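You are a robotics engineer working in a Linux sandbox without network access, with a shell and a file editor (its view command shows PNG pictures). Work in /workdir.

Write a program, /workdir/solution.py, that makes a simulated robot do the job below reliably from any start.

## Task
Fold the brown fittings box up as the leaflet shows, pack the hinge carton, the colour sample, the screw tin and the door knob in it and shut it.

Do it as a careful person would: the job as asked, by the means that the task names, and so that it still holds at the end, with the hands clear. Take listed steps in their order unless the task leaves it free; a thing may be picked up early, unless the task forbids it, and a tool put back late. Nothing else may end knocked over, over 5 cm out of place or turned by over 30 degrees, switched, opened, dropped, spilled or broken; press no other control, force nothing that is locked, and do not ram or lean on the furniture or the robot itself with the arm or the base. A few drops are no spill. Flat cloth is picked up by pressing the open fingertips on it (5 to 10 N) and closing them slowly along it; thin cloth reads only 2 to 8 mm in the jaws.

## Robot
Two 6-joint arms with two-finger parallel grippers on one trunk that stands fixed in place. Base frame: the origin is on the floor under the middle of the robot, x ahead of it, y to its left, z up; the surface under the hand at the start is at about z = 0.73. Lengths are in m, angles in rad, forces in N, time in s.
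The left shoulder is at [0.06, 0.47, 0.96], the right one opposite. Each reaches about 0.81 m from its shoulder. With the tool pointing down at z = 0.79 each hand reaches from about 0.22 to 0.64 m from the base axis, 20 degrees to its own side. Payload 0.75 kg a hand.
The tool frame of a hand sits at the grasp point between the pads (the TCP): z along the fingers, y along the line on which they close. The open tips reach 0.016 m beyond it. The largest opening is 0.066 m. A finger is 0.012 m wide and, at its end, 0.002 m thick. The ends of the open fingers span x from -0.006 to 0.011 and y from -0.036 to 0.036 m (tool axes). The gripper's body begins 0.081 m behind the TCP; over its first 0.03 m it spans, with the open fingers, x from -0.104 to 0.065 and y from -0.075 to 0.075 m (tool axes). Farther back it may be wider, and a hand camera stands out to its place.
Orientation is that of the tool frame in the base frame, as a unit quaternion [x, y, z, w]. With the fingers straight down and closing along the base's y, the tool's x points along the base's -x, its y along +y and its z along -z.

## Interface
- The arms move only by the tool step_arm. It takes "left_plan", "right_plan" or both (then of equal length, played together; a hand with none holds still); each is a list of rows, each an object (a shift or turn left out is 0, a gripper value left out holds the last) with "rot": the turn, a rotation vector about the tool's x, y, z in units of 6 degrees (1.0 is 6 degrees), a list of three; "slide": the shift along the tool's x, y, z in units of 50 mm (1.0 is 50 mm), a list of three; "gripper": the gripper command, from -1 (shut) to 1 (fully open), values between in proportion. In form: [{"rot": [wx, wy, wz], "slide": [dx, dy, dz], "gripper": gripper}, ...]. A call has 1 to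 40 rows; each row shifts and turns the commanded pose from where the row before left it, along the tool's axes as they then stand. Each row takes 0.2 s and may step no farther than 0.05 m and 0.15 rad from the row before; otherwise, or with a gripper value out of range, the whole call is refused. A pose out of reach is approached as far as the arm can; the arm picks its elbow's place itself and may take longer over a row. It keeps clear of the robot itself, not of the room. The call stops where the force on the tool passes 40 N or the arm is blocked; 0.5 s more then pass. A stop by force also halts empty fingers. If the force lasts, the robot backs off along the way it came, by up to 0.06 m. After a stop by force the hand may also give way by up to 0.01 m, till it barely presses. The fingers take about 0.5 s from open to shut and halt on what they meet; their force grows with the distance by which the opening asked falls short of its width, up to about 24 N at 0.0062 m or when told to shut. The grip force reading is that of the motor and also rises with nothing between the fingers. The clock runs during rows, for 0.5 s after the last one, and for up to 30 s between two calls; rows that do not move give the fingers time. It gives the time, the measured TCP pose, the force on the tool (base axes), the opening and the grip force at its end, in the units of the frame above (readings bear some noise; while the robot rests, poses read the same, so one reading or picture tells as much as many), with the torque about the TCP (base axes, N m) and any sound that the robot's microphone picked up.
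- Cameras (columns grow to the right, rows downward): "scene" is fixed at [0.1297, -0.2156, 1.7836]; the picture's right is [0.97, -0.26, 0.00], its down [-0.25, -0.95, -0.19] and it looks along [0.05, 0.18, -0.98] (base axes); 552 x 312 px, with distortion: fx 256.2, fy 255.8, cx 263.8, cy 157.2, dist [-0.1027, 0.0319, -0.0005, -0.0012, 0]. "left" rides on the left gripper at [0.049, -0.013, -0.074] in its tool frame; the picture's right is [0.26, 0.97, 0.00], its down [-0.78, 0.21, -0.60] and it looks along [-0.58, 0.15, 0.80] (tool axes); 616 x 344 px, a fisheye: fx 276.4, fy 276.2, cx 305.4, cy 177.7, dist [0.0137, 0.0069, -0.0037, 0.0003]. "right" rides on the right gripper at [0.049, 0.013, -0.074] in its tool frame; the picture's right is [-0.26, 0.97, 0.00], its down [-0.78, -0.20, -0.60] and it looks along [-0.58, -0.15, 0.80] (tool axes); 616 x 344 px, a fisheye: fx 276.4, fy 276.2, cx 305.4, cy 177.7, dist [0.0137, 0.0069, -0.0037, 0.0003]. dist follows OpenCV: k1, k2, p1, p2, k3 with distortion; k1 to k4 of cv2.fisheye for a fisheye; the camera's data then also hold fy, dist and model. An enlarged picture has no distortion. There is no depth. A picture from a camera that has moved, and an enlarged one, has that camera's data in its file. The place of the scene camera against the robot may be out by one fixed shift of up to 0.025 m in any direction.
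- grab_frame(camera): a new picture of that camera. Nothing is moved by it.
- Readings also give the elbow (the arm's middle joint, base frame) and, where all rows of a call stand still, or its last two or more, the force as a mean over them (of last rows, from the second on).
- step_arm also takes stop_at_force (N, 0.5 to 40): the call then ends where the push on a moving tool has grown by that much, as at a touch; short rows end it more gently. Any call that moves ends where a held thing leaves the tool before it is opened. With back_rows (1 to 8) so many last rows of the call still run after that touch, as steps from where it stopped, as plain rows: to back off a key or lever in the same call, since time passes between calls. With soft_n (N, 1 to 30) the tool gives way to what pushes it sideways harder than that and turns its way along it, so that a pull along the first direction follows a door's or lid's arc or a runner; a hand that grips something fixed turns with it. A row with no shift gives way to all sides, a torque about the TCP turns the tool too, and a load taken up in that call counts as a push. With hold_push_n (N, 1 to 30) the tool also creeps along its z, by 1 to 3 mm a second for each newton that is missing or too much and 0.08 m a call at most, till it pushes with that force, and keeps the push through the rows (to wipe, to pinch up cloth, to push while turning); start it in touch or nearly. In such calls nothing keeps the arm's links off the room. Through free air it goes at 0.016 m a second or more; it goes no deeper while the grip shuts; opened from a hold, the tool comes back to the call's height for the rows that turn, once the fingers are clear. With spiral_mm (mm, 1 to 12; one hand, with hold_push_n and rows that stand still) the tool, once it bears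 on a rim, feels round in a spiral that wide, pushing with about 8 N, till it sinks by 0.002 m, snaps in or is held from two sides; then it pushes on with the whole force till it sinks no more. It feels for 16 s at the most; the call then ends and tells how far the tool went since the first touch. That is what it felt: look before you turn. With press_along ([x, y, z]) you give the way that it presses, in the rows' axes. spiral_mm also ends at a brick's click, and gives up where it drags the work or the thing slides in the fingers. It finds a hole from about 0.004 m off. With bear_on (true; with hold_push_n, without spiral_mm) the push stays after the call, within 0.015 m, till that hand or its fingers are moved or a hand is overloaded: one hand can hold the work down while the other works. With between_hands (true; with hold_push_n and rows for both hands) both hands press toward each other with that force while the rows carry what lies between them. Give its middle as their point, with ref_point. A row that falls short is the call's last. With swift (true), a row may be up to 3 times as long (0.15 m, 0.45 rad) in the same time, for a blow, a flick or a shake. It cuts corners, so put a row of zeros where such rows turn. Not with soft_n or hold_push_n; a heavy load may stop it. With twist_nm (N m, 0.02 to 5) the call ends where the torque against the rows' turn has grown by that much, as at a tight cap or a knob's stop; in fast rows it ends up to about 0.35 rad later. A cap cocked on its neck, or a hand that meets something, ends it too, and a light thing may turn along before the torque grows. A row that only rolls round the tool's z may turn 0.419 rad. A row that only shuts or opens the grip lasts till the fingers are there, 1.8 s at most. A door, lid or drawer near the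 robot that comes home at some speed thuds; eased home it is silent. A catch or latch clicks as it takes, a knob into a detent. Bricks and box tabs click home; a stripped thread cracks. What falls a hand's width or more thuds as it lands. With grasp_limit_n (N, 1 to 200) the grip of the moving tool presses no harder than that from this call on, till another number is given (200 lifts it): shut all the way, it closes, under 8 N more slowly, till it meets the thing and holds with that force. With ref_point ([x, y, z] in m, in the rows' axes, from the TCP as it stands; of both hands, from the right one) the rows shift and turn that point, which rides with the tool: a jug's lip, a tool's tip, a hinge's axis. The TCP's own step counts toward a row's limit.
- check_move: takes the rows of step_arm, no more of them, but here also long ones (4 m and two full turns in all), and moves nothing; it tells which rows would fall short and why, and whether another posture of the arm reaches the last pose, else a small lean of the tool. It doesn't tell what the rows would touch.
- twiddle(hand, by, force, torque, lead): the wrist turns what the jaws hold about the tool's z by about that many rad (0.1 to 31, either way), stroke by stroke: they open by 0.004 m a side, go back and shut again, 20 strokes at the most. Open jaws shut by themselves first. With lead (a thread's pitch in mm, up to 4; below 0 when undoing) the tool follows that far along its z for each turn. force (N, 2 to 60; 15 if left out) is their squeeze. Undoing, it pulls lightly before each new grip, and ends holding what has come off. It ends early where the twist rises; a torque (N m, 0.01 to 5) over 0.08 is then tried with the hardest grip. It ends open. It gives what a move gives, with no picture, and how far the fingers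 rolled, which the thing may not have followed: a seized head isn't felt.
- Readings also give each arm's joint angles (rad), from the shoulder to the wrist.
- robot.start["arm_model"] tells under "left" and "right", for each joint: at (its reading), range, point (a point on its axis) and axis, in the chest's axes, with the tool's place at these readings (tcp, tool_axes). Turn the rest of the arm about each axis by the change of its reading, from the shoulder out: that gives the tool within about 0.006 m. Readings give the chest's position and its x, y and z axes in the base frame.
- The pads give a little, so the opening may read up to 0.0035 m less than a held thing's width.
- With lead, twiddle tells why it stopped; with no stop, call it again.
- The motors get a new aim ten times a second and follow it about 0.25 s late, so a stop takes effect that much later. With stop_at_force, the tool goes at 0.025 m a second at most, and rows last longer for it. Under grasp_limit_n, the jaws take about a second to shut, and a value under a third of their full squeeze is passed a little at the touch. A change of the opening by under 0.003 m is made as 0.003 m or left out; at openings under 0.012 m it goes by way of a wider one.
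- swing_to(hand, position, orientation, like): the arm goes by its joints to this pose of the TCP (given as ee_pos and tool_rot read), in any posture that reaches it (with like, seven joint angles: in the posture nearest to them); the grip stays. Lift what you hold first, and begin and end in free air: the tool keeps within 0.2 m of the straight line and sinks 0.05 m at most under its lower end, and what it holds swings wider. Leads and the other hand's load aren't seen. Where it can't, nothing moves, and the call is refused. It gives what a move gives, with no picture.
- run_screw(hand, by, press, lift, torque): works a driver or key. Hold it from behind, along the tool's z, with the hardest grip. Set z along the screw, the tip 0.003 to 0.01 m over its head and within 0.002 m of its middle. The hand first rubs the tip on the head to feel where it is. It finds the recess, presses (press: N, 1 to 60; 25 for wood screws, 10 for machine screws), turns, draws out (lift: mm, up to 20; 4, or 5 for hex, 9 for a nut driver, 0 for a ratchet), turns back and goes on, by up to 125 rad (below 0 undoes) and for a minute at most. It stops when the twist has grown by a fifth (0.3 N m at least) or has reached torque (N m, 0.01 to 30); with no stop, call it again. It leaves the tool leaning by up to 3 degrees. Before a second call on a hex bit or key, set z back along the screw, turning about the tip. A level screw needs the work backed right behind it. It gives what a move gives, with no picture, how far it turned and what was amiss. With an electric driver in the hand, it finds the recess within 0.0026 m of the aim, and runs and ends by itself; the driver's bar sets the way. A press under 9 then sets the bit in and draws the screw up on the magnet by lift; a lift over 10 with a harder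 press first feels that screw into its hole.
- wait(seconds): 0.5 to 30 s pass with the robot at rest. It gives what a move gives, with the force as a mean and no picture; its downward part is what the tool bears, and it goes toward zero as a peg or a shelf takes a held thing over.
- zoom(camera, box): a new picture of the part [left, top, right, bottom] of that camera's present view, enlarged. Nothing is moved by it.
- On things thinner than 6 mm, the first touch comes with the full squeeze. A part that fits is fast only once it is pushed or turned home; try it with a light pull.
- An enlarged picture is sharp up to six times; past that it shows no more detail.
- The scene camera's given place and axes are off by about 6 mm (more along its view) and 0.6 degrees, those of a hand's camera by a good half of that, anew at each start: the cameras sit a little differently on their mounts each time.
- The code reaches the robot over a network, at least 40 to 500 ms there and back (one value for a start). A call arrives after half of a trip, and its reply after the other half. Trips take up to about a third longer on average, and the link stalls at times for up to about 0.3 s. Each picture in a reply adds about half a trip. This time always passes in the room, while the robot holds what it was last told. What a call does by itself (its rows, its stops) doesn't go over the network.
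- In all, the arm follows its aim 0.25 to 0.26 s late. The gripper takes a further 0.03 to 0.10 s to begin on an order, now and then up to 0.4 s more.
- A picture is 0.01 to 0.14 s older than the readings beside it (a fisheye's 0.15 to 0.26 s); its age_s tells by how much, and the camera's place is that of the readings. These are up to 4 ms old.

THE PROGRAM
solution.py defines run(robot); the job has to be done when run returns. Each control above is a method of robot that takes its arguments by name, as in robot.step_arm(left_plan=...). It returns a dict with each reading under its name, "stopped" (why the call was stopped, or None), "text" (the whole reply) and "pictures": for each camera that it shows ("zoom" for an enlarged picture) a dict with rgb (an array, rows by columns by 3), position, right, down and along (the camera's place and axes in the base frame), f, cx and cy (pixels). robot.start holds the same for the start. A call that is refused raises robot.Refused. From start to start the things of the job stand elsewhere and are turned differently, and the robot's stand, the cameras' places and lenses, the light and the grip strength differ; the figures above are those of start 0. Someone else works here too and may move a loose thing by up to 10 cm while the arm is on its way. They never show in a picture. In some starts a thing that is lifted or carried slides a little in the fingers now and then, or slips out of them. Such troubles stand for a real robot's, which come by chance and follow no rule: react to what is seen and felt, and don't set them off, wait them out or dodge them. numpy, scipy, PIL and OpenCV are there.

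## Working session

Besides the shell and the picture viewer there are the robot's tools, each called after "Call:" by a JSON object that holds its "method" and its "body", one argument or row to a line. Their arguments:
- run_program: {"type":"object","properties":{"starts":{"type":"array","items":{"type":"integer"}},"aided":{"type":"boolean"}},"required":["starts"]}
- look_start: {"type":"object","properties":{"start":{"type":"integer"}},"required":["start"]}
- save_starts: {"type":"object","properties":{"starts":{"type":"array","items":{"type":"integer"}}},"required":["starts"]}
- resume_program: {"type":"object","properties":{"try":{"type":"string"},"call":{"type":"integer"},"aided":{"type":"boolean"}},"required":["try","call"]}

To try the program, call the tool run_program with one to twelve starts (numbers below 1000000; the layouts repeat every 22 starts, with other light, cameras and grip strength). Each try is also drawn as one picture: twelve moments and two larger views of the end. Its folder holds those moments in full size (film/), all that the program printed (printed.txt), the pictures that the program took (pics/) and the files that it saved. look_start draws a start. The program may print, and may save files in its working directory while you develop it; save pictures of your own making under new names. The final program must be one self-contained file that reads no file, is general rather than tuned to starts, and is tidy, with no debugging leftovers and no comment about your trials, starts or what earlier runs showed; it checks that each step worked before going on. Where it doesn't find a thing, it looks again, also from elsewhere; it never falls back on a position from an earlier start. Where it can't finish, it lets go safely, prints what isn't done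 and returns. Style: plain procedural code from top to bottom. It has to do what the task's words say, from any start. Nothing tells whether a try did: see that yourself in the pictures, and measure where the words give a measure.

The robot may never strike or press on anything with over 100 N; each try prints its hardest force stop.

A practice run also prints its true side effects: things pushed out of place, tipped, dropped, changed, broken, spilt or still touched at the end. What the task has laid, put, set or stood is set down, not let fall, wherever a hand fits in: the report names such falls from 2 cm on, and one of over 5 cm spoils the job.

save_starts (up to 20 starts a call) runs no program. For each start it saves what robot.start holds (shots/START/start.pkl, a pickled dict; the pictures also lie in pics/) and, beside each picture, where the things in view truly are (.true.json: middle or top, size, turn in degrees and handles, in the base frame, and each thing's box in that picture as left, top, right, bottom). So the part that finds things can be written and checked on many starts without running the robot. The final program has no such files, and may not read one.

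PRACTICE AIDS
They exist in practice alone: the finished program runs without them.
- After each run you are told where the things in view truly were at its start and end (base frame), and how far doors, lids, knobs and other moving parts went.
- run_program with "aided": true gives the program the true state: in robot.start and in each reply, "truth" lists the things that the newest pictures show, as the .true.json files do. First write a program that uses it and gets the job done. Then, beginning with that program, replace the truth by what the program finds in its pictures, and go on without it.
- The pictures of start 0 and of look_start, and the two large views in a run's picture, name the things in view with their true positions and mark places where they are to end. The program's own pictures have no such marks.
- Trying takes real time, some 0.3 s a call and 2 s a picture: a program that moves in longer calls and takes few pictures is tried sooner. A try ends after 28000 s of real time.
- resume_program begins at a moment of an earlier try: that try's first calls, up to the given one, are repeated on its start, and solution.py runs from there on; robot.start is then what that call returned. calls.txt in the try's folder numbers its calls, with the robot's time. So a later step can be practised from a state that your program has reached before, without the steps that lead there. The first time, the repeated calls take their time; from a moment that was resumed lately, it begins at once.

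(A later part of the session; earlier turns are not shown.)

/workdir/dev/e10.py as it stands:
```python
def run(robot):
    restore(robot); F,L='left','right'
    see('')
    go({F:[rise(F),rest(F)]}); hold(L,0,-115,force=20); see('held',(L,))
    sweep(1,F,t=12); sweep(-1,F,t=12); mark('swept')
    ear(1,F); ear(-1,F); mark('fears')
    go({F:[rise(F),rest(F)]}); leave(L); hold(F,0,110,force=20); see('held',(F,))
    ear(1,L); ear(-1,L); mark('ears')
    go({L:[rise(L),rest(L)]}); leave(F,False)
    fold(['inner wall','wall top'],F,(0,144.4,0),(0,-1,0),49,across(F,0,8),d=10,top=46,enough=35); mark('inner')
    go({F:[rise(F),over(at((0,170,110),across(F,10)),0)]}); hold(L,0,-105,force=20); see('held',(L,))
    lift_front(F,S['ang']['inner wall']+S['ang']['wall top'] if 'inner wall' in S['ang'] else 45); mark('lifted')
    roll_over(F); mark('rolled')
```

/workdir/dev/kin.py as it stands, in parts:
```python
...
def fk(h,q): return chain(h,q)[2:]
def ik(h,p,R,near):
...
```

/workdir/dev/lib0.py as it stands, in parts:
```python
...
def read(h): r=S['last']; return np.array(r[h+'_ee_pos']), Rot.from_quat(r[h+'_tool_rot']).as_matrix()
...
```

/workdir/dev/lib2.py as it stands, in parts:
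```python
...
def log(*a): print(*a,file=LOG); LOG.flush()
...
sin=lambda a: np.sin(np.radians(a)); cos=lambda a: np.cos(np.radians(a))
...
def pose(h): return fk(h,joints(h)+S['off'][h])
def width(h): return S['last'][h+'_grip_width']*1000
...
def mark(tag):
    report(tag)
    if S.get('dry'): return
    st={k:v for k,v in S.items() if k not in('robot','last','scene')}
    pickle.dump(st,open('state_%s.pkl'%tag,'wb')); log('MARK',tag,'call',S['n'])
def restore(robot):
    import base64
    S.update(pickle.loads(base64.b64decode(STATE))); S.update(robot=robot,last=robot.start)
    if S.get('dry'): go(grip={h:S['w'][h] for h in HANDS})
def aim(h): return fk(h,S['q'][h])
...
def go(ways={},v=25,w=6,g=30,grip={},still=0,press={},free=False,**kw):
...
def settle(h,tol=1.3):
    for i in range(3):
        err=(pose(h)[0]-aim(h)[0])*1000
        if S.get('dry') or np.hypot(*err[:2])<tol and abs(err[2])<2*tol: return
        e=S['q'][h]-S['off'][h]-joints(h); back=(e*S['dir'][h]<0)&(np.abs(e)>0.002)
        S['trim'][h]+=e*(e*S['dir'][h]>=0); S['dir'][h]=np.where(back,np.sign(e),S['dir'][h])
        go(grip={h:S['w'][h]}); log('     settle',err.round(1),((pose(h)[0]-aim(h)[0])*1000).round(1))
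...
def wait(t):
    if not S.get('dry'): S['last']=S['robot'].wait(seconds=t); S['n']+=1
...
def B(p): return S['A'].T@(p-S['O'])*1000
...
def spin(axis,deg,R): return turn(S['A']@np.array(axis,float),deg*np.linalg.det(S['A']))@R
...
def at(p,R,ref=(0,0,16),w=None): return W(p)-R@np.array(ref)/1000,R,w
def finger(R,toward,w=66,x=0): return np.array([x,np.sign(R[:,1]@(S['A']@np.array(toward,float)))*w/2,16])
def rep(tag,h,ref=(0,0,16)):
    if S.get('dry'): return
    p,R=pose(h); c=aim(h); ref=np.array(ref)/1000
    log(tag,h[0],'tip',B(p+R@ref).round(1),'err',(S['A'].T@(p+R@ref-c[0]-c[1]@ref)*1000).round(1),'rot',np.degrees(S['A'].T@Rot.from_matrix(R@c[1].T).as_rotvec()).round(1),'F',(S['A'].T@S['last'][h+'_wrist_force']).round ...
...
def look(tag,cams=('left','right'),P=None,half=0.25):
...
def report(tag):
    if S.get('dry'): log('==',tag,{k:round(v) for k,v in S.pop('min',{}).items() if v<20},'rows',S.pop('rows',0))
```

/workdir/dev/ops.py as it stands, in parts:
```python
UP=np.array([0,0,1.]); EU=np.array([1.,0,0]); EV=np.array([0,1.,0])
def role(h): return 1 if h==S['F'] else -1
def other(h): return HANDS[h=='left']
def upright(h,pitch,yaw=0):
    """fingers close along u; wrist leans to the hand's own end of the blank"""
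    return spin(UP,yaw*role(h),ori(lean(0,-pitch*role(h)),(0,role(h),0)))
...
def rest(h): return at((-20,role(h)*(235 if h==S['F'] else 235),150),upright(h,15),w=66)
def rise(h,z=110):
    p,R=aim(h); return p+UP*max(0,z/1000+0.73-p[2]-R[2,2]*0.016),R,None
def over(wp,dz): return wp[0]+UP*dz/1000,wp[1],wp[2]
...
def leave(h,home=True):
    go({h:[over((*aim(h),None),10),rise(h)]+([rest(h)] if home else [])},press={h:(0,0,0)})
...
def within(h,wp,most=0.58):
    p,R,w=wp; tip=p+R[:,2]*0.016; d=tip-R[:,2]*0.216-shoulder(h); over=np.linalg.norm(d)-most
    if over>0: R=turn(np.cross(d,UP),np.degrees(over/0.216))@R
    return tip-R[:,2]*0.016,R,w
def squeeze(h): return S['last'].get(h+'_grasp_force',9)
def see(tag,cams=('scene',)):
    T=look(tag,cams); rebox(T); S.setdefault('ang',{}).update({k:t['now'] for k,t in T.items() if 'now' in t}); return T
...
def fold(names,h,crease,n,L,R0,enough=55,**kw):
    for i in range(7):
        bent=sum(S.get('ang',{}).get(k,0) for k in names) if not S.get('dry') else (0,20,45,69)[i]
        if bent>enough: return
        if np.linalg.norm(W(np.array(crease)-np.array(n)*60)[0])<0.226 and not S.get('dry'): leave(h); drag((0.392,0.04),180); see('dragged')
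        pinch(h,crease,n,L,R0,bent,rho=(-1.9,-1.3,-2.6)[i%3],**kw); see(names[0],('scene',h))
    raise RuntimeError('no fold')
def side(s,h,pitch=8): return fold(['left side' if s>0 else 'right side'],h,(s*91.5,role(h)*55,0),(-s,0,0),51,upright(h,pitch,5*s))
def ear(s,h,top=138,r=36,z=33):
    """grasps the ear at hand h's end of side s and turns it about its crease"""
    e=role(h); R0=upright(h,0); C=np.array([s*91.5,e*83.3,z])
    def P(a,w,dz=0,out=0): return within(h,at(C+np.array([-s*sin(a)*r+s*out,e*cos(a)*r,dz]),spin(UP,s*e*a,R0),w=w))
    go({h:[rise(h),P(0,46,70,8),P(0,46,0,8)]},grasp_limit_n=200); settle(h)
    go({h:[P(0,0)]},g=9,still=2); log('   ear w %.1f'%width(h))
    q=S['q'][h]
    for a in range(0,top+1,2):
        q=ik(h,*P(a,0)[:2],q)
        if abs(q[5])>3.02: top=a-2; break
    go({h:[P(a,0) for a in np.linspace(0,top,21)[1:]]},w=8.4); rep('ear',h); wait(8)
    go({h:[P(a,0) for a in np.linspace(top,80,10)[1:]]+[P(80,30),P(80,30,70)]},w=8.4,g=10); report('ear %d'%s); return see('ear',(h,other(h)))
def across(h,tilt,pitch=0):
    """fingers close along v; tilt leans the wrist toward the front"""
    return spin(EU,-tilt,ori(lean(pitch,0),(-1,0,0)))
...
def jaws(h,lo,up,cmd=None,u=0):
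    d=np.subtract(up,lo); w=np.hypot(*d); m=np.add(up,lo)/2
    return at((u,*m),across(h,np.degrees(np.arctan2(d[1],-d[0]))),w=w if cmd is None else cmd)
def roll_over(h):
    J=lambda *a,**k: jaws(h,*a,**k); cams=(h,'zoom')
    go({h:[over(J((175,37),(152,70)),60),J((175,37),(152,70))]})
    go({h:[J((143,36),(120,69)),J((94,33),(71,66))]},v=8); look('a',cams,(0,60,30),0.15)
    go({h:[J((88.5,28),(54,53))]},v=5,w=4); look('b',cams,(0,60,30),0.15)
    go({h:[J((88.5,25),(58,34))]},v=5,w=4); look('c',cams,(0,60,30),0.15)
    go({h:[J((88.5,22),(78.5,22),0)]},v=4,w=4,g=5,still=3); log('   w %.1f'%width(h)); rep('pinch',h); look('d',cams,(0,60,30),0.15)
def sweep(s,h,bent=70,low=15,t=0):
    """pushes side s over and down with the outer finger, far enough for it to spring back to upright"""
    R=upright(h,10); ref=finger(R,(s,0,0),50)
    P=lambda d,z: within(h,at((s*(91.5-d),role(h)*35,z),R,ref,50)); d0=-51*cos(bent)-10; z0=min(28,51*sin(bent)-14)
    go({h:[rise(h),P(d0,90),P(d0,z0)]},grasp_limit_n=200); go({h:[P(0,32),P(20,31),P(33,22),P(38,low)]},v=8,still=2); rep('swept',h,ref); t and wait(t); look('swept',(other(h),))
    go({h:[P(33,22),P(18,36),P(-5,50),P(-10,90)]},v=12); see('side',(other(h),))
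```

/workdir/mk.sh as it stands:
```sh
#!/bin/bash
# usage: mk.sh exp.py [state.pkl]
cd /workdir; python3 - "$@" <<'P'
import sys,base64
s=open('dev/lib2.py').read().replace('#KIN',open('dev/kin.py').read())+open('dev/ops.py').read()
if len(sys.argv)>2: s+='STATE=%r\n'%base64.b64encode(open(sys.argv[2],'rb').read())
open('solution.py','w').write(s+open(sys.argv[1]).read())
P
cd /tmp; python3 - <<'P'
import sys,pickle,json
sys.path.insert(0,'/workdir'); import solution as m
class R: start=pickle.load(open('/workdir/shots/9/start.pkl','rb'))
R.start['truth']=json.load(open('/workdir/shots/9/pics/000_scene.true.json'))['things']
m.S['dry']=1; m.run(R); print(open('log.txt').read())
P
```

View /workdir/view/a.png

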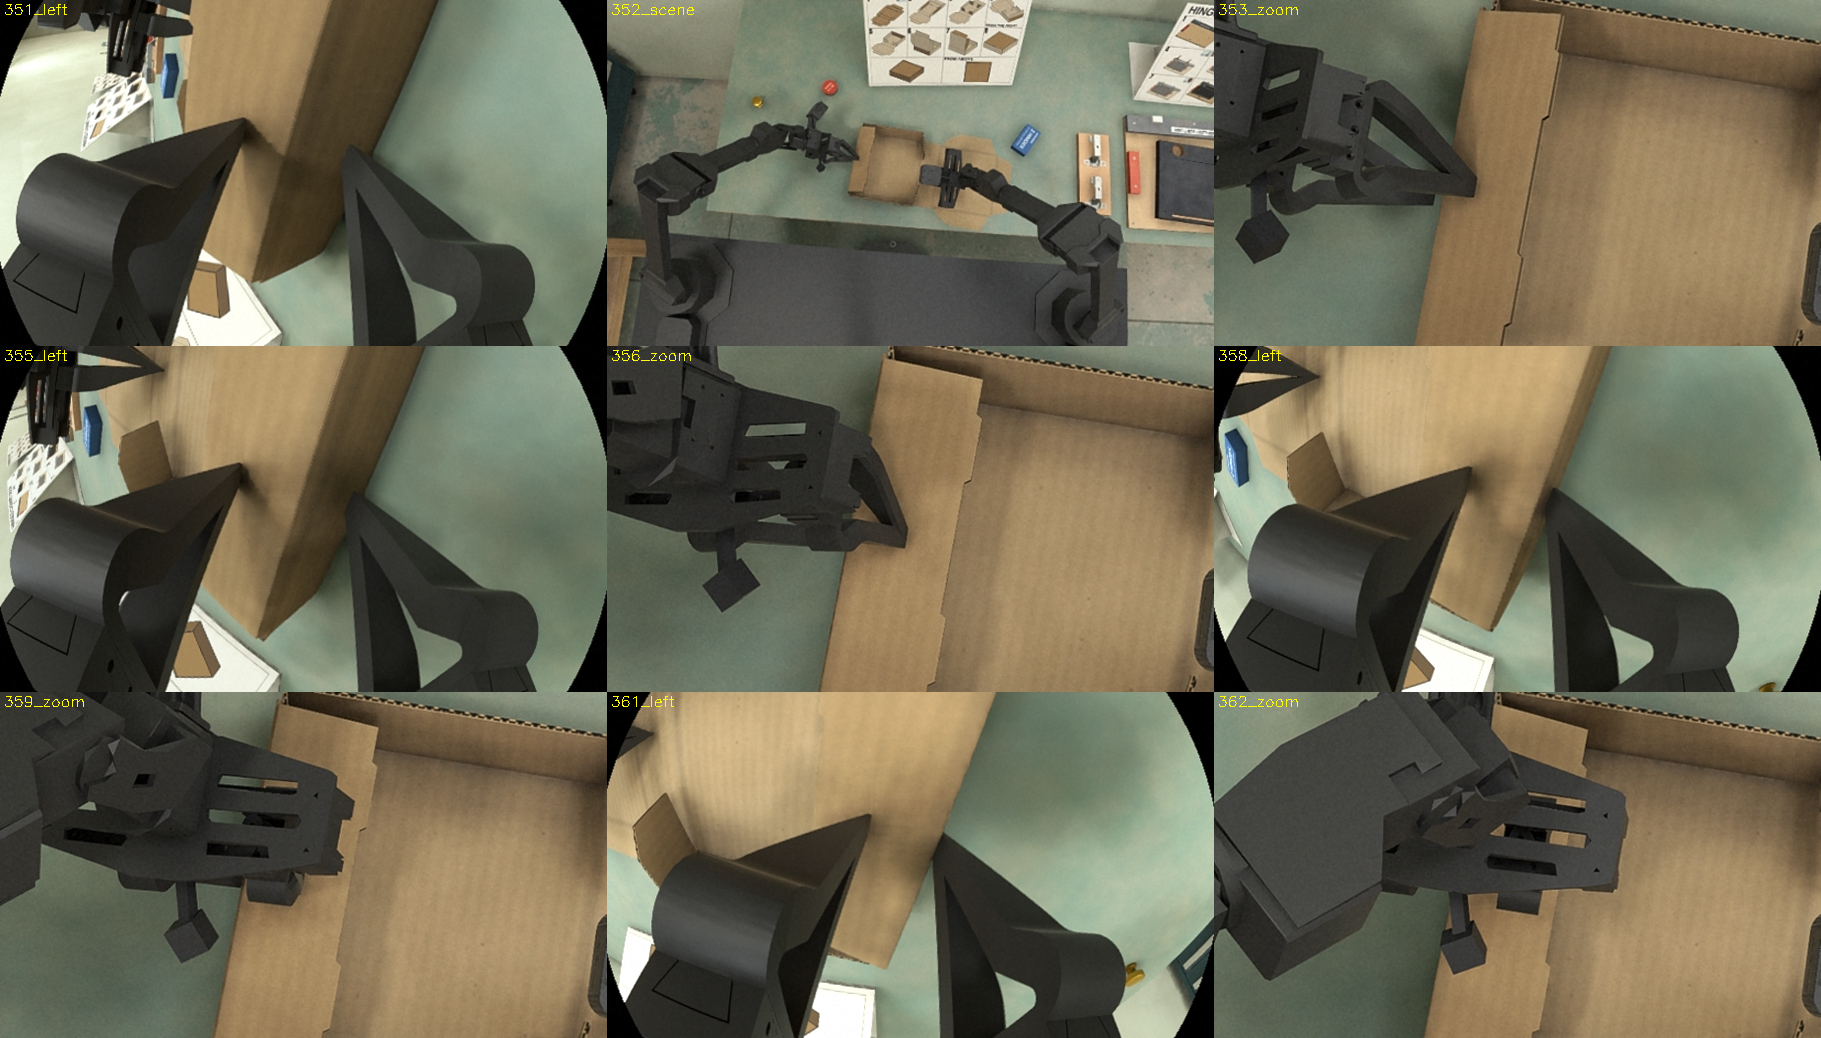

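```bash
cd /workdir && python3 - <<'P'
s=open('dev/ops.py').read()
i=s.index("def sweep(")
s=s[:i]+'''def sweep(s,h,bent=70,t=12):
    """pushes side s over and down with the outer finger, far enough for it to spring back to upright"""
    R=upright(h,10); ref=finger(R,(s,0,0),50)
    P=lambda d,z: within(h,at((s*(91.5-d),role(h)*35,z),R,ref,50)); d0=-51*cos(bent)-10; z0=min(36,51*sin(bent)-12)
    go({h:[rise(h),P(d0,90),P(d0,z0)]},grasp_limit_n=200); go({h:[P(0,40),P(20,38),P(31,31),P(37,25)]},v=8)
    for f in (10,16,22,27):
        go({h:[P(39,22)]},press={h:np.array([-s*0.4,0,-0.92])*f},still=2); rep('swept',h,ref); look('swept',(other(h),))
        if S.get('dry') or B(pose(h)[0]+pose(h)[1]@ref/1000)[2]<23: break
    wait(t); look('swept',(other(h),))
    go({h:[P(33,30),P(18,40),P(-5,50),P(-10,90)]},v=12,press={h:(0,0,0)}); see('side',(other(h),))
'''
i=s.index("def ear("); j=s.index("def across(")
s=s[:i]+'''def ear(s,h,top=152,r=36,z=38):
    """grasps the ear at hand h's end of side s and turns it about its crease"""
    e=role(h); C=np.array([s*91.5,e*83.3,z])
    def P(a,w,dz=0,out=0): return within(h,at(C+np.array([-s*sin(a)*r+s*out,e*cos(a)*r,dz]),spin(UP,s*e*a,R0),w=w))
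    R0=upright(h,0); q=ik(h,*P(0,0)[:2],np.array([0.8,0.5,1.5,0,1.2,0]))
    for a in range(0,top+1,8): q=ik(h,*P(a,0)[:2],q)
    if abs(q[5])>2.95: R0=spin(UP,180,R0)
    go({h:[rise(h)]+rolling(h,P(0,46,70,4))+[P(0,46,0,4)]},w=8.4,grasp_limit_n=200); settle(h)
    go({h:[P(0,0)]},g=9,still=2); log('   ear w %.1f'%width(h))
    go({h:[P(a,0) for a in np.linspace(0,top,21)[1:]]},w=8.4); rep('ear',h); wait(10)
    go({h:[P(a,0) for a in np.linspace(top,90,10)[1:]]+[P(90,30),P(90,30,70)]},w=8.4,g=10); report('ear %d'%s); return see('ear',(h,other(h)))
def rolling(h,wp):
    """way to wp on which the wrist rolls the way that keeps it within its range"""
    p,R,w=rise(h); q0=ik(h,p,R,S['q'][h]); q1=ik(h,*wp[:2],np.array([0.8,0.5,1.5,0,1.2,0]))
    return [(p+(wp[0]-p)*t,fk(h,q0+(q1-q0)*t)[1],wp[2]) for t in (0.25,0.5,0.75,1)]
'''+s[j:]
open('dev/ops.py','w').write(s)
s=open('dev/e10.py').read()
s=s.replace("go({F:[rise(F),rest(F)]}); leave(L)","go({F:[rise(F)]+rolling(F,rest(F))}); leave(L)").replace("go({L:[rise(L),rest(L)]})","go({L:[rise(L)]+rolling(L,rest(L))})").replace("if 'inner wall' in S['ang']","if not S.get('dry')")
open('dev/e10.py','w').write(s)
P
./mk.sh dev/e10.py runs/037_start9/state_sides.pkl | grep -e == -e jump -e Err -e File
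```

```text
== swept {'hands': 8, 'llim1': 20, 'rq4': 18} rows 101
== ear 1 {'rq4': 18} rows 55
== ear -1 {'hands': 9, 'rq4': 18} rows 59
== fears {} rows 0
== ear 1 {'rq4': 18, 'rlim1': 17} rows 98
== ear -1 {'hands': 5} rows 59
== ears {} rows 0
== inner {'llim1': 17} rows 128
== lifted {'rq4': 18} rows 73
== rolled {'rq4': 18} rows 43
```

Call:
{"method": "resume_program", "body": {
  "try": "037_start9",
  "call": 154,
  "aided": true
}}

```text
start 9: the program ran to its end; ended at 548 s after 137 calls; force stops 0; side effects: kit box front is still touched; kit box back is still touched; kit box inner is still touched; picture: runs/042_start9/film.png
truly, at the start (base frame, m): brown fittings box middle [0.454, 0.073, 0.731], turned -175.0 degrees; hinge carton middle [0.514, -0.366, 0.741], turned 147.0 degrees; brown fittings box inside top [0.455, 0.072, 0.733], turned -175.0 degrees; colour sample middle [0.332, -0.374, 0.739], turned 44.0 degrees; screw tin middle [0.626, 0.203, 0.74], turned -38.0 degrees; door knob middle [0.569, 0.41, 0.741], turned 113.0 degrees; brown fittings box right front ear middle [0.328, 0.175, 0.731], turned to -0.0 degrees (shut 90.0, open 0.0); brown fittings box front wall middle [0.444, 0.185, 0.731], turned to -0.0 degrees (shut 90.0, open 0.0); brown fittings box wall top middle [0.442, 0.214, 0.731], turned to -0.0 degrees (shut 90.0, open 0.0); brown fittings box inner wall middle [0.439, 0.242, 0.731], turned to -0.0 degrees (shut 90.0, open 0.0); brown fittings box right lid wing middle [0.368, -0.158, 0.731], turned to 0.0 degrees (shut 90.0, open 0.0); brown fittings box right side middle [0.338, 0.063, 0.731], turned to 0.0 degrees (shut 90.0, open 0.0); brown fittings box lid middle [0.474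, -0.145, 0.731], turned to 0.0 degrees (shut 90.0, open 0.0); brown fittings box right back ear middle [0.348, -0.048, 0.731], turned to 0.0 degrees (shut 90.0, open 0.0); brown fittings box lid flap middle [0.483, -0.247, 0.731], turned to 0.0 degrees (shut 90.0, open 0.0); brown fittings box back wall middle [0.464, -0.038, 0.731], turned to -0.0 degrees (shut 90.0, open 0.0)
truly, at the end (base frame, m): brown fittings box middle [0.432, 0.021, 0.731], turned 168.0 degrees; hinge carton middle [0.514, -0.366, 0.741], turned 147.0 degrees; brown fittings box inside top [0.432, 0.019, 0.733], turned 168.0 degrees; screw tin middle [0.626, 0.203, 0.74], turned -38.0 degrees; door knob middle [0.569, 0.41, 0.741], turned 113.0 degrees; brown fittings box wall top middle [0.45, 0.108, 0.786], turned to 4.2 degrees (shut 90.0, open 0.0); brown fittings box front wall middle [0.45, 0.107, 0.757], turned to 86.5 degrees (shut 90.0, open 0.0); brown fittings box back wall middle [0.409, -0.089, 0.731], turned to -0.0 degrees (shut 90.0, open 0.0); brown fittings box inner wall middle [0.449, 0.105, 0.814], turned to 8.3 degrees (shut 90.0, open 0.0); brown fittings box right front ear middle [0.387, 0.114, 0.757], turned to 90.3 degrees (shut 90.0, open 0.0); brown fittings box right back ear middle [0.353, -0.048, 0.757], turned to 90.6 degrees (shut 90.0, open 0.0); brown fittings box left front ear middle [0.513, 0.089, 0.76], turned to 89.0 degrees (shut 90.0, open 0.0); brown fittings box lid middle [0.388, -0.194, 0.732], turned to 0.1 degrees (shut 90.0, open 0.0); brown fittings box right side middle [0.342, 0.039, 0.757], turned to 89.3 degrees (shut 90.0, open 0.0); brown fittings box left back ear middle [0.523, -0.104, 0.754], turned to -45.1 degrees (shut 90.0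, open 0.0); brown fittings box left side middle [0.524, 0.002, 0.757], turned to 83.4 degrees (shut 90.0, open 0.0)
truly, parts that move: brown fittings box right front ear turns from 90 (shut) to 0 (open) degrees: -0 at the start, -40.3 to 152 on the way, 90.3 at the end; brown fittings box front wall turns from 90 (shut) to 0 (open) degrees: -0 at the start, -0.1 to 86.5 on the way, 86.5 at the end; brown fittings box wall top turns from 90 (shut) to 0 (open) degrees: -0 at the start, -0.2 to 46.4 on the way, 4.2 at the end; brown fittings box inner wall turns from 90 (shut) to 0 (open) degrees: -0 at the start, -0.1 to 45.1 on the way, 8.3 at the end; brown fittings box right lid wing turns from 90 (shut) to 0 (open) degrees: 0 at the start, 0 to 0.3 on the way, 0.3 at the end; brown fittings box right side turns from 90 (shut) to 0 (open) degrees: 0 at the start, 0 to 151.2 on the way, 89.3 at the end; brown fittings box lid turns from 90 (shut) to 0 (open) degrees: 0 at the start, 0 to 0.4 on the way, 0.1 at the end; brown fittings box right back ear turns from 90 (shut) to 0 (open) degrees: 0 at the start, -40.8 to 152.5 on the way, 90.6 at the end
```

```bash
cd /workdir; grep -v -e settle -e '^   [esro]' -e '^ear' -e '^hold' $(ls -d runs/*|tail -1)/log.txt | cut -c1-150
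```

```text
#155  box [0.416, 0.043, 0.732] 179.0 0 rbe=-0.9 rfe=-0.9 rs=69.7
#160 held box [0.417, 0.044, 0.731] 179.0 0 lbe=-1.1 ls=70.8 rbe=-0.9 rs=69.7
swept l tip [59.7 37.2 29.5] err [7.2 2.2 7.5] rot [-0.6 -1.2  0.4] F [11. -6. 10.] w 51.0
#164 swept box [0.416, 0.044, 0.731] 179.0 0 lbe=-7.2 lfe=-6.9 ls=140.6 rbe=-0.9
swept l tip [57.1 37.7 26. ] err [4.6 2.7 4. ] rot [-0.3 -0.9 -0.3] F [ 6.  1. 18.] w 51.3
#166 swept box [0.416, 0.044, 0.731] 179.0 0 lbe=-16.9 lfe=-16.7 ls=144.8 rbe=-0.9
swept l tip [56.  37.8 24.8] err [3.5 2.8 2.8] rot [-0.2 -0.7 -0.4] F [ 9. -1. 22.] w 51.3
#168 swept box [0.416, 0.044, 0.731] 180.0 0 lbe=-26.0 lfe=-25.9 ls=148.2 rbe=-0.9
swept l tip [54.4 37.5 23. ] err [1.9 2.5 1. ] rot [ 0.  -0.5 -0.7] F [11. -2. 24.] w 51.8
#170 swept box [0.416, 0.044, 0.731] 180.0 0 lbe=-35.3 lfe=-35.0 ls=151.1 rbe=-0.9 rs=69.7
#172 swept box [0.415, 0.044, 0.731] 180.0 0 lbe=-78.8 lfe=-78.8 ls=162.8 rbe=-0.9 rs=69.7
#174 side box [0.415, 0.044, 0.731] 180.0 0 lbe=-44.9 lfe=-44.9 ls=97.3 rbe=-0.9 rs=69.7
swept l tip [-62.3  31.4  24.4] err [-9.8 -3.6  2.4] rot [ 0.4  0.7 -1.1] F [-15.  11.  23.] w 51.6
#178 swept box [0.415, 0.044, 0.731] 180.0 0 lbe=-44.9 ls=97.3 rbe=-14.2 rfe=-14.0 rs=144.2
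swept l tip [-61.1  31.5  22.8] err [-8.6 -3.5  0.8] rot [ 0.4  0.4 -0.4] F [-7. -2. 18.] w 51.6
#180 swept box [0.416, 0.044, 0.731] 180.0 0 lbe=-44.9 ls=97.3 rbe=-24.5 rfe=-24.3 rs=147.5
#182 swept box [0.416, 0.044, 0.731] 179.0 0 lbe=-44.9 ls=97.3 rbe=-40.8 rfe=-40.3 rs=151.2
#184 side box [0.416, 0.044, 0.731] 179.0 0 lbe=-44.9 ls=97.3 rbe=-19.5 rfe=-19.3 rs=90.0
MARK swept call 184
#194 ear box [0.427, 0.041, 0.731] 176.0 0 lbe=-44.8 lfe=76.0 ls=92.0 rbe=-19.5 wt=0.8
#204 ear box [0.427, 0.041, 0.732] 176.0 0 lbe=-44.8 rbe=-19.5 rfe=90.6 rs=89.9 wt=0.8
MARK fears call 204
#210 held box [0.426, 0.04, 0.732] 175.0 0 iw=0.6 lfe=76.0 ls=92.0 rfe=90.6 rs=89.9 wt=0.8
#220 ear box [0.426, 0.04, 0.732] 175.0 0 iw=0.6 lbe=-44.8 lfe=76.0 ls=92.0 rbe=-19.5 rfe=90.6 rs=89.9 wt=0.8
#229 ear box [0.423, 0.039, 0.732] 175.0 0 iw=0.6 lfe=75.9 ls=91.9 rbe=90.9 rfe=90.6 rs=89.3 wt=0.8
MARK ears call 229
#243 inner wall box [0.421, 0.037, 0.732] 174.0 0 iw=7.3 lfe=75.9 ls=91.9 rfe=90.5 rs=89.3 wt=11.4
#254 inner wall box [0.42, 0.032, 0.732] 173.0 0 iw=17.6 lfe=75.8 ls=91.9 rfe=90.4 rs=89.3 wt=13.3
#264 inner wall box [0.419, 0.028, 0.732] 173.0 0 fw=0.5 iw=21.4 lfe=75.9 ls=91.3 rfe=90.3 rs=89.3 wt=20.4
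MARK inner call 264
#269 held box [0.42, 0.029, 0.731] 173.0 0 fw=0.5 iw=21.4 lbe=-44.6 lfe=75.9 rbe=90.7 rfe=90.3 rs=89.3 wt=20.4
   grip 1.9
#274 lifted box [0.422, 0.027, 0.734] 172.0 2 bw=1.7 fw=65.0 iw=24.4 lbe=-45.1 lfe=86.9 rbe=90.7 rfe=90.3 rs=89.3 wt=27.5
#277 front box [0.421, 0.027, 0.731] 172.0 0 fw=30.5 iw=21.6 lbe=-45.1 lfe=80.5 rbe=90.7 rfe=90.3 rs=89.3 wt=20.6
MARK lifted call 277
#282 a box [0.43, 0.022, 0.731] 169.0 0 fw=36.1 iw=21.4 lbe=-45.1 lfe=78.1 rbe=90.7 rfe=90.3 rs=89.3 wt=22.2
#285 b box [0.432, 0.021, 0.731] 168.0 0 fw=33.7 iw=21.4 lbe=-45.1 lfe=76.0 rbe=90.6 rfe=90.3 rs=89.3 wt=22.6
#288 c box [0.433, 0.02, 0.731] 168.0 0 fw=26.2 iw=22.0 lbe=-45.1 lfe=76.0 rbe=90.6 rfe=90.3 rs=89.3 wt=29.2
   w 2.4
pinch l tip [ 6.5 83.9 25.8] err [6.5 0.4 3.8] rot [-0.3 -0.8 -1.4] F [-3.  5.  3.] w 2.4
#291 d box [0.432, 0.021, 0.731] 168.0 0 fw=86.4 iw=8.3 lbe=-45.1 lfe=89.0 ls=83.4 rbe=90.6 rfe=90.3 rs=89.3 wt=4.3
MARK rolled call 291
```

```bash
cd /workdir && python3 - <<'P'
s=open('dev/ops.py').read()
s=s.replace("""    for f in (10,16,22,27):
        go({h:[P(39,22)]},press={h:np.array([-s*0.4,0,-0.92])*f},still=2); rep('swept',h,ref); look('swept',(other(h),))
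        if S.get('dry') or B(pose(h)[0]+pose(h)[1]@ref/1000)[2]<23: break
    wait(t); look('swept',(other(h),))
""","""    N=np.array([-s*0.4,0,-0.92])
    for f in (4,9,13,16,19,22,25,28):
        go({h:[P(39,22)]},press={h:N*f},still=2); p=B(pose(h)[0]+pose(h)[1]@ref/1000); a=180-np.degrees(np.arctan2(p[2]-2.8,91.5-s*p[0])); log('   press',f,round(a,1)); look('swept',(other(h),))
        if S.get('dry') or a>147: break
    go(press={h:N*f*0.55}); wait(t); look('swept',(other(h),))
""")
s=s.replace("P(0,46,70,4))+[P(0,46,0,4)]","P(-15,46,70))+[P(-15,46)]").replace("go({h:[P(0,0)]},g=9,still=2); log","go({h:[P(-15,0)]},g=9,still=2); log").replace("np.linspace(0,top,21)[1:]]},w=8.4); rep","np.linspace(-15,top,22)[1:]]},w=8.4); rep")
s=s.replace("""    go({h:[over(J((175,37),(152,70)),60),J((175,37),(152,70))]})
    go({h:[J((143,36),(120,69)),""","""    go({h:[over(J((213,19),(190,52)),70),J((213,19),(190,52))]})
    go({h:[J((163,23),(140,56)),J((138,35),(115,68)),""")
open('dev/ops.py','w').write(s)
P
./mk.sh dev/e10.py runs/037_start9/state_sides.pkl | grep -e == -e jump -e Err -e File
```

```text
== swept {'hands': 8, 'llim1': 20, 'rq4': 18} rows 103
== ear 1 {'rq4': 18} rows 56
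== ear -1 {'hands': 9, 'rq4': 18} rows 64
== fears {} rows 0
== ear 1 {'rq4': 18, 'rlim1': 17} rows 99
== ear -1 {'hands': 5, 'rlim5': 20} rows 64
== ears {} rows 0
== inner {'llim1': 17} rows 128
== lifted {'rq4': 18} rows 73
== rolled {'rq4': 18} rows 48
```

Call:
{"method": "resume_program", "body": {
  "try": "037_start9",
  "call": 154,
  "aided": true
}}

```text
start 9: the program ran to its end; ended at 563 s after 150 calls; force stops 0; side effects: kit box front is still touched; kit box inner is still touched; kit box back is still touched; picture: runs/043_start9/film.png
truly, at the start (base frame, m): brown fittings box middle [0.454, 0.073, 0.731], turned -175.0 degrees; hinge carton middle [0.514, -0.366, 0.741], turned 147.0 degrees; brown fittings box inside top [0.455, 0.072, 0.733], turned -175.0 degrees; colour sample middle [0.332, -0.374, 0.739], turned 44.0 degrees; screw tin middle [0.626, 0.203, 0.74], turned -38.0 degrees; door knob middle [0.569, 0.41, 0.741], turned 113.0 degrees; brown fittings box right front ear middle [0.328, 0.175, 0.731], turned to -0.0 degrees (shut 90.0, open 0.0); brown fittings box front wall middle [0.444, 0.185, 0.731], turned to -0.0 degrees (shut 90.0, open 0.0); brown fittings box wall top middle [0.442, 0.214, 0.731], turned to -0.0 degrees (shut 90.0, open 0.0); brown fittings box inner wall middle [0.439, 0.242, 0.731], turned to -0.0 degrees (shut 90.0, open 0.0); brown fittings box right lid wing middle [0.368, -0.158, 0.731], turned to 0.0 degrees (shut 90.0, open 0.0); brown fittings box right side middle [0.338, 0.063, 0.731], turned to 0.0 degrees (shut 90.0, open 0.0); brown fittings box lid middle [0.474, -0.145, 0.731], turned to 0.0 degrees (shut 90.0, open 0.0); brown fittings box right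 back ear middle [0.348, -0.048, 0.731], turned to 0.0 degrees (shut 90.0, open 0.0); brown fittings box lid flap middle [0.483, -0.247, 0.731], turned to 0.0 degrees (shut 90.0, open 0.0); brown fittings box back wall middle [0.464, -0.038, 0.731], turned to -0.0 degrees (shut 90.0, open 0.0)
truly, at the end (base frame, m): brown fittings box middle [0.401, 0.017, 0.731], turned 175.0 degrees; hinge carton middle [0.514, -0.366, 0.741], turned 147.0 degrees; brown fittings box inside top [0.401, 0.015, 0.733], turned 175.0 degrees; screw tin middle [0.626, 0.203, 0.74], turned -38.0 degrees; door knob middle [0.569, 0.41, 0.741], turned 113.0 degrees; brown fittings box wall top middle [0.408, 0.1, 0.785], turned to 37.0 degrees (shut 90.0, open 0.0); brown fittings box inner wall middle [0.408, 0.093, 0.763], turned to 129.4 degrees (shut 90.0, open 0.0); brown fittings box front wall middle [0.408, 0.103, 0.757], turned to 90.5 degrees (shut 90.0, open 0.0); brown fittings box back wall middle [0.391, -0.095, 0.731], turned to -0.0 degrees (shut 90.0, open 0.0); brown fittings box right back ear middle [0.331, -0.061, 0.757], turned to 90.5 degrees (shut 90.0, open 0.0); brown fittings box left back ear middle [0.457, -0.072, 0.757], turned to 89.7 degrees (shut 90.0, open 0.0); brown fittings box lid middle [0.382, -0.202, 0.731], turned to 0.0 degrees (shut 90.0, open 0.0); brown fittings box left side middle [0.492, 0.009, 0.757], turned to 89.9 degrees (shut 90.0, open 0.0); brown fittings box right side middle [0.31, 0.024, 0.757], turned to 89.6 degrees (shut 90.0, open 0.0); brown fittings box right lid wing middle [0.275, -0.196, 0.732], turned to 0.3 degrees (shut 90.0, open 0.0); brown fittings box left lid wing middle [0.488, -0.214, 0.732], turned to 0.2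 degrees (shut 90.0, open 0.0)
truly, parts that move: brown fittings box right front ear turns from 90 (shut) to 0 (open) degrees: -0 at the start, -41.4 to 152.1 on the way, 90.3 at the end; brown fittings box front wall turns from 90 (shut) to 0 (open) degrees: -0 at the start, -0.9 to 90.5 on the way, 90.5 at the end; brown fittings box wall top turns from 90 (shut) to 0 (open) degrees: -0 at the start, -0.2 to 37 on the way, 37 at the end; brown fittings box inner wall turns from 90 (shut) to 0 (open) degrees: -0 at the start, -0.1 to 130.1 on the way, 129.4 at the end; brown fittings box right lid wing turns from 90 (shut) to 0 (open) degrees: 0 at the start, 0 to 0.3 on the way, 0.3 at the end; brown fittings box right side turns from 90 (shut) to 0 (open) degrees: 0 at the start, 0 to 151.4 on the way, 89.6 at the end; brown fittings box lid turns from 90 (shut) to 0 (open) degrees: 0 at the start, -0.1 to 0.1 on the way, 0 at the end; brown fittings box right back ear turns from 90 (shut) to 0 (open) degrees: 0 at the start, -41.8 to 152.5 on the way, 90.5 at the end
```

```bash
cd /workdir; grep -v -e settle -e '^   [esro]' -e '^ear' -e '^hold' $(ls -d runs/*|tail -1)/log.txt | cut -c1-150
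```

```text
#155  box [0.416, 0.043, 0.732] 179.0 0 rbe=-0.9 rfe=-0.9 rs=69.7
#160 held box [0.417, 0.045, 0.731] 179.0 0 lbe=-1.1 ls=70.8 rbe=-0.9 rs=69.7
   press 4 137.5
#164 swept box [0.417, 0.044, 0.731] 179.0 0 lbe=-4.3 lfe=-4.0 ls=138.0 rbe=-0.9
   press 9 140.2
#166 swept box [0.417, 0.044, 0.731] 179.0 0 lbe=-7.7 lfe=-7.6 ls=140.1 rbe=-0.9
   press 13 143.4
#168 swept box [0.417, 0.044, 0.731] 179.0 0 lbe=-15.2 lfe=-15.0 ls=144.3 rbe=-0.9
   press 16 146.8
#170 swept box [0.417, 0.044, 0.731] 179.0 0 lbe=-22.8 lfe=-22.7 ls=146.9 rbe=-0.9
   press 19 149.5
#172 swept box [0.417, 0.044, 0.731] 179.0 0 lbe=-29.4 lfe=-29.2 ls=149.2 rbe=-0.9
#175 swept box [0.416, 0.044, 0.731] 180.0 0 lbe=-33.8 lfe=-33.3 ls=149.3 rbe=-0.9
#177 side box [0.416, 0.044, 0.731] 180.0 0 lbe=-16.8 lfe=-16.5 ls=89.1 rbe=-0.9 rs=69.7
   press 4 142.9
#181 swept box [0.417, 0.043, 0.731] 179.0 0 lbe=-16.8 ls=89.1 rbe=-13.3 rfe=-13.1 rs=143.5
   press 9 145.9
#183 swept box [0.417, 0.043, 0.731] 179.0 0 lbe=-16.8 ls=89.1 rbe=-23.0 rfe=-22.9 rs=147.2
   press 13 149.3
#185 swept box [0.417, 0.043, 0.731] 179.0 0 lbe=-16.8 ls=89.1 rbe=-28.5 rfe=-28.3 rs=148.7
#188 swept box [0.417, 0.043, 0.731] 179.0 0 lbe=-16.8 ls=89.1 rbe=-41.8 rfe=-41.4 rs=151.4
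#190 side box [0.417, 0.043, 0.731] 179.0 0 lbe=-16.8 ls=89.1 rbe=-20.2 rfe=-19.9 rs=90.3
MARK swept call 190
#197 ear box [0.417, 0.043, 0.731] 179.0 0 lbe=-16.8 lfe=90.4 ls=89.4 rbe=-20.2 rs=90.2
#205 ear box [0.417, 0.043, 0.731] 179.0 0 lbe=-16.8 rbe=-20.2 rfe=90.7 rs=89.3
MARK fears call 205
#211 held box [0.416, 0.042, 0.732] 179.0 0 lfe=90.3 ls=89.4 rfe=90.6 rs=89.3
#219 ear box [0.415, 0.042, 0.732] 179.0 0 lbe=90.2 lfe=90.3 ls=89.7 rbe=-20.2 rfe=90.6 rs=89.3
#227 ear box [0.411, 0.038, 0.732] 179.0 0 lbe=90.2 lfe=90.3 ls=89.7 rbe=90.9 rfe=90.6 rs=89.1
MARK ears call 227
#243 inner wall box [0.406, 0.034, 0.732] 177.0 0 iw=16.3 lfe=90.2 ls=89.6 rfe=90.5 rs=89.1 wt=2.2
#255 inner wall box [0.404, 0.025, 0.732] 177.0 0 fw=-0.5 iw=23.4 lfe=90.0 ls=89.5 rfe=90.4 rs=89.1 wt=1.7
#267 inner wall box [0.4, 0.023, 0.732] 176.0 0 iw=28.1 lfe=90.0 ls=89.5 rfe=90.3 rs=89.1 wt=3.0
#277 inner wall box [0.4, 0.017, 0.732] 175.0 0 iw=36.9 lfe=90.0 ls=89.5 rfe=90.3 rs=89.1 wt=4.0
MARK inner call 277
#282 held box [0.4, 0.018, 0.731] 175.0 0 iw=36.9 lbe=89.7 lfe=90.0 rbe=90.5 rfe=90.3 rs=89.1 wt=4.0
   grip 1.9
#287 lifted box [0.401, 0.017, 0.733] 175.0 1 bw=1.0 fw=69.6 iw=40.5 lbe=89.7 lfe=90.0 ls=89.5 rbe=90.5 rfe=90.3 wt=7.1
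#290 front box [0.401, 0.017, 0.731] 175.0 0 fw=33.2 iw=37.1 lbe=89.7 lfe=90.0 rbe=90.5 rfe=90.3 rs=89.1 wt=4.7
MARK lifted call 290
#295 a box [0.401, 0.017, 0.731] 175.0 0 fw=90.5 iw=48.4 lbe=89.7 lfe=90.0 ls=89.5 rbe=90.5 rfe=90.3 rs=89.1 wt=8.8
#298 b box [0.401, 0.017, 0.731] 175.0 0 fw=90.5 iw=74.0 lbe=89.7 ls=89.5 rbe=90.5 rs=89.1 wt=15.6
#301 c box [0.401, 0.017, 0.731] 175.0 0 fw=90.2 iw=115.3 lbe=89.7 ls=89.5 rbe=90.5 rs=89.1 wt=15.0
   w 13.0
pinch l tip [ 2.9 80.2 29.9] err [ 2.9 -3.3  7.9] rot [-0.5 -0.9  0.4] F [-3.  3.  5.] w 13.0
#304 d box [0.401, 0.017, 0.731] 175.0 0 fw=90.5 iw=129.6 lbe=89.7 ls=89.9 rbe=90.5 rs=89.6 wt=36.6
MARK rolled call 304
```

```bash
cd /workdir && cat > dev/e11.py <<'P'
def run(robot):
    restore(robot); h='left'; J=lambda *a,**k: jaws(h,*a,**k)
    def show(t): log('   w %.1f f %.0f'%(width(h),squeeze(h))); rep(t,h); look(t,('scene',))
    show('start')
    go(press={h:(0,0,-18)},still=3); show('down')
    for z in (20,14,10):
        go({h:[(*aim(h),22)]},press={h:(0,0,0)},still=2); go({h:[J((88.5,z+4),(78.5,z+4),22)]},still=2); show('open')
        go({h:[J((88.5,z+4),(78.5,z+4),0)]},g=4,still=2); show('shut')
        go({h:[J((88.5,z),(78.5,z),0)]},press={h:(0,0,-18)},still=3); show('down')
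    go({h:[(*aim(h),40)]},press={h:(0,0,0)},still=2,g=5); show('open'); mark('x')
P
./mk.sh dev/e11.py runs/043_start9/state_rolled.pkl | grep -e == -e jump -e Err -e File
```

```text
== x {'rq4': 14} rows 69
```

Call:
{"method": "resume_program", "body": {
  "try": "043_start9",
  "call": 304,
  "aided": true
}}

```text
start 9: the program ran to its end; ended at 593 s after 26 calls; force stops 0; side effects: kit box inner is still touched; kit box back is still touched; picture: runs/044_start9/film.png
truly, at the start (base frame, m): brown fittings box middle [0.454, 0.073, 0.731], turned -175.0 degrees; hinge carton middle [0.514, -0.366, 0.741], turned 147.0 degrees; brown fittings box inside top [0.455, 0.072, 0.733], turned -175.0 degrees; colour sample middle [0.332, -0.374, 0.739], turned 44.0 degrees; screw tin middle [0.626, 0.203, 0.74], turned -38.0 degrees; door knob middle [0.569, 0.41, 0.741], turned 113.0 degrees; brown fittings box right front ear middle [0.328, 0.175, 0.731], turned to -0.0 degrees (shut 90.0, open 0.0); brown fittings box front wall middle [0.444, 0.185, 0.731], turned to -0.0 degrees (shut 90.0, open 0.0); brown fittings box wall top middle [0.442, 0.214, 0.731], turned to -0.0 degrees (shut 90.0, open 0.0); brown fittings box inner wall middle [0.439, 0.242, 0.731], turned to -0.0 degrees (shut 90.0, open 0.0); brown fittings box right lid wing middle [0.368, -0.158, 0.731], turned to 0.0 degrees (shut 90.0, open 0.0); brown fittings box right side middle [0.338, 0.063, 0.731], turned to 0.0 degrees (shut 90.0, open 0.0); brown fittings box lid middle [0.474, -0.145, 0.731], turned to 0.0 degrees (shut 90.0, open 0.0); brown fittings box right back ear middle [0.348, -0.048, 0.731], turned to 0.0 degrees (shut 90.0, open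 0.0); brown fittings box lid flap middle [0.483, -0.247, 0.731], turned to 0.0 degrees (shut 90.0, open 0.0); brown fittings box back wall middle [0.464, -0.038, 0.731], turned to -0.0 degrees (shut 90.0, open 0.0)
truly, at the end (base frame, m): brown fittings box middle [0.403, 0.016, 0.731], turned 174.0 degrees; hinge carton middle [0.514, -0.366, 0.741], turned 147.0 degrees; brown fittings box inside top [0.402, 0.014, 0.733], turned 174.0 degrees; colour sample middle [0.332, -0.374, 0.739], turned 44.0 degrees; screw tin middle [0.626, 0.203, 0.74], turned -38.0 degrees; door knob middle [0.569, 0.41, 0.741], turned 113.0 degrees; brown fittings box front wall middle [0.411, 0.103, 0.757], turned to 88.4 degrees (shut 90.0, open 0.0); brown fittings box inner wall middle [0.41, 0.088, 0.764], turned to 111.1 degrees (shut 90.0, open 0.0); brown fittings box back wall middle [0.392, -0.096, 0.731], turned to -0.0 degrees (shut 90.0, open 0.0); brown fittings box wall top middle [0.411, 0.101, 0.785], turned to 46.0 degrees (shut 90.0, open 0.0); brown fittings box right front ear middle [0.349, 0.105, 0.757], turned to 89.5 degrees (shut 90.0, open 0.0); brown fittings box right back ear middle [0.332, -0.061, 0.757], turned to 90.5 degrees (shut 90.0, open 0.0); brown fittings box left front ear middle [0.472, 0.093, 0.757], turned to 89.5 degrees (shut 90.0, open 0.0); brown fittings box left back ear middle [0.457, -0.073, 0.757], turned to 89.7 degrees (shut 90.0, open 0.0); brown fittings box lid middle [0.381, -0.203, 0.731], turned to 0.0 degrees (shut 90.0, open 0.0); brown fittings box right side middle [0.312, 0.025, 0.757], turned to 90.4 degrees (shut 90.0, open 0.0)
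truly, parts that move: brown fittings box right front ear turns from 90 (shut) to 0 (open) degrees: -0 at the start, -41.4 to 152.1 on the way, 89.5 at the end; brown fittings box front wall turns from 90 (shut) to 0 (open) degrees: -0 at the start, -0.9 to 90.6 on the way, 88.4 at the end; brown fittings box wall top turns from 90 (shut) to 0 (open) degrees: -0 at the start, -0.2 to 59.1 on the way, 46 at the end; brown fittings box inner wall turns from 90 (shut) to 0 (open) degrees: -0 at the start, -0.1 to 130.1 on the way, 111.1 at the end; brown fittings box right lid wing turns from 90 (shut) to 0 (open) degrees: 0 at the start, 0 to 0.3 on the way, 0.3 at the end; brown fittings box right side turns from 90 (shut) to 0 (open) degrees: 0 at the start, 0 to 151.4 on the way, 90.4 at the end; brown fittings box lid turns from 90 (shut) to 0 (open) degrees: 0 at the start, -0.1 to 0.1 on the way, 0 at the end; brown fittings box right back ear turns from 90 (shut) to 0 (open) degrees: 0 at the start, -41.8 to 152.5 on the way, 90.5 at the end
```

```bash
cd /workdir; grep -v -e settle $(ls -d runs/*|tail -1)/log.txt | sed -E 's/ (lbe|rbe|ls|rs)=[0-9.]+//g' | cut -c1-150
```

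```text
   w 12.7 f 24
start l tip [ 3.5 79.7 30.4] err [ 3.5 -3.8  8.4] rot [-0.6 -1.   0.4] F [-3.  3.  6.] w 12.7
#305 start box [0.401, 0.017, 0.731] 175.0 0 fw=90.5 iw=129.3 lfe=90.0 rfe=90.0 wt=37.2
   w 8.9 f 32
down l tip [ 3.3 81.6 28.1] err [ 3.3 -1.9  6.1] rot [-0.6 -0.9  0.3] F [ 5. -4. 19.] w 8.9
#307 down box [0.401, 0.017, 0.731] 175.0 0 fw=90.6 iw=124.6 lfe=90.0 rfe=90.0 wt=52.7
   w 22.4 f 1
open l tip [-4.8 76.5 25.5] err [-4.8 -7.   1.5] rot [-0.3 -0.2 -0.3] F [ 4. -6. -0.] w 22.4
#310 open box [0.401, 0.017, 0.732] 175.0 0 fw=88.7 iw=116.9 lfe=89.5 rfe=89.5 wt=38.8
   w 8.4 f 32
shut l tip [-3.8 81.8 25.8] err [-3.8 -1.7  1.8] rot [ 0.3  0.1 -0.3] F [-4.  2.  0.] w 8.4
#312 shut box [0.402, 0.016, 0.732] 175.0 0 fw=90.6 iw=124.0 lfe=90.0 rfe=90.0 wt=54.5
   w 7.8 f 32
down l tip [-4.  81.6 24.7] err [-4.  -1.9  4.7] rot [ 0.1 -0.  -0.3] F [ 0.  0. 27.] w 7.8
#314 down box [0.402, 0.016, 0.731] 175.0 0 fw=90.5 iw=120.7 lfe=90.0 rfe=90.0 wt=58.6
   w 22.1 f 0
open l tip [-6.5 78.5 16.1] err [-6.5 -5.  -1.9] rot [ 0.1  0.1 -0.6] F [-2. -0.  1.] w 22.1
#317 open box [0.402, 0.016, 0.731] 175.0 0 fw=89.6 iw=118.5 lfe=89.6 rfe=89.6 wt=46.0
   w 8.1 f 28
shut l tip [-4.8 82.1 15.6] err [-4.8 -1.4 -2.4] rot [ 0.5  0.3 -0.3] F [-6.  4.  0.] w 8.1
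#319 shut box [0.402, 0.016, 0.732] 175.0 0 fw=90.6 iw=121.7 lfe=90.0 rfe=90.0 wt=57.6
   w 8.1 f 29
down l tip [-5.1 82.4 14.1] err [-5.1 -1.1  0.1] rot [ 0.4  0.2 -0.4] F [ 0. -1. 19.] w 8.1
#321 down box [0.402, 0.016, 0.731] 175.0 0 fw=90.5 iw=120.6 lfe=90.0 rfe=90.0 wt=58.8
   w 22.4 f 1
open l tip [-8.6 82.3  4.3] err [-8.6 -1.2 -9.7] rot [ 0.7  0.7 -0.4] F [-1. -2. -2.] w 22.4
#324 open box [0.402, 0.016, 0.732] 175.0 0 fw=90.2 iw=121.2 lfe=89.8 rfe=89.8 wt=49.8
   w 8.1 f 26
shut l tip [-8.7 81.6  5.5] err [-8.7 -1.9 -8.5] rot [ 0.8  0.6 -0.4] F [-3.  1.  0.] w 8.1
#326 shut box [0.403, 0.016, 0.733] 174.0 1 bw=0.7 fw=90.5 iw=121.2 lfe=89.9 rfe=89.9 wt=58.2
   w 8.1 f 25
down l tip [-8.1 81.9  3.3] err [-8.1 -1.6 -6.7] rot [ 0.6  0.5 -0.4] F [ 4. -6. 13.] w 8.1
#328 down box [0.403, 0.016, 0.731] 174.0 0 fw=90.5 iw=120.3 lfe=89.9 rfe=89.9 wt=59.1
   w 40.2 f 1
open l tip [-7.3 80.3  4.5] err [-7.3 -3.2 -5.5] rot [ 0.4  0.2 -0.5] F [-3.  1. -1.] w 40.2
#330 open box [0.403, 0.016, 0.731] 174.0 0 fw=88.5 iw=111.1 lfe=89.5 rfe=89.5 wt=46.0
MARK x call 330
```

```bash
cd /workdir && python3 - <<'P'
s=open('dev/ops.py').read()
i=s.index("def roll_over("); j=s.index("def sweep(")
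s=s[:i]+'''def roll_over(h):
    J=lambda *a,**k: jaws(h,*a,**k); cams=('scene',)
    def show(t): log('   w %.1f f %.0f'%(width(h),squeeze(h))); rep(t,h); look(t,cams)
    go({h:[over(J((213,19),(190,52)),70),J((213,19),(190,52))]})
    go({h:[J((163,23),(140,56)),J((138,33),(115,66)),J((101,34),(78,67))]},v=8,still=1); show('a')
    go({h:[J((96,29),(73,62)),J((93,27),(69,56))]},v=4,w=4,still=1); show('b')
    go({h:[J((89,29),(68,49)),J((88.5,30),(69,41))]},v=4,w=4,still=1); show('c'); wait(5)
    go({h:[J((88.5,26),(66,32)),J((88.5,20),(69,22))]},v=4,w=4,still=1); show('d')
    go({h:[J((88.5,18),(78.5,18),0)]},v=4,w=4,g=4,still=3); show('e')
    go(press={h:(0,0,-15)},still=3); show('f')
    go({h:[(*aim(h),40)]},press={h:(0,0,0)},still=2,g=5); go({h:[rise(h)]}); show('open')
'''+s[j:]
open('dev/ops.py','w').write(s)
P
cat > dev/e11.py <<'P'
def run(robot):
    restore(robot); roll_over('left'); mark('rolled')
P
./mk.sh dev/e11.py runs/043_start9/state_lifted.pkl | grep -e == -e jump -e Err -e File
cat > lg.sh <<'P'
#!/bin/bash
cd /workdir; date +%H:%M; grep -v -e settle $(ls -d runs/*|tail -1)/log.txt | sed -E "s/ (${1:-zzz})=-?[0-9.]+//g" | cut -c1-170
P
chmod +x lg.sh
```

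```text
== rolled {'rq4': 14} rows 74
```

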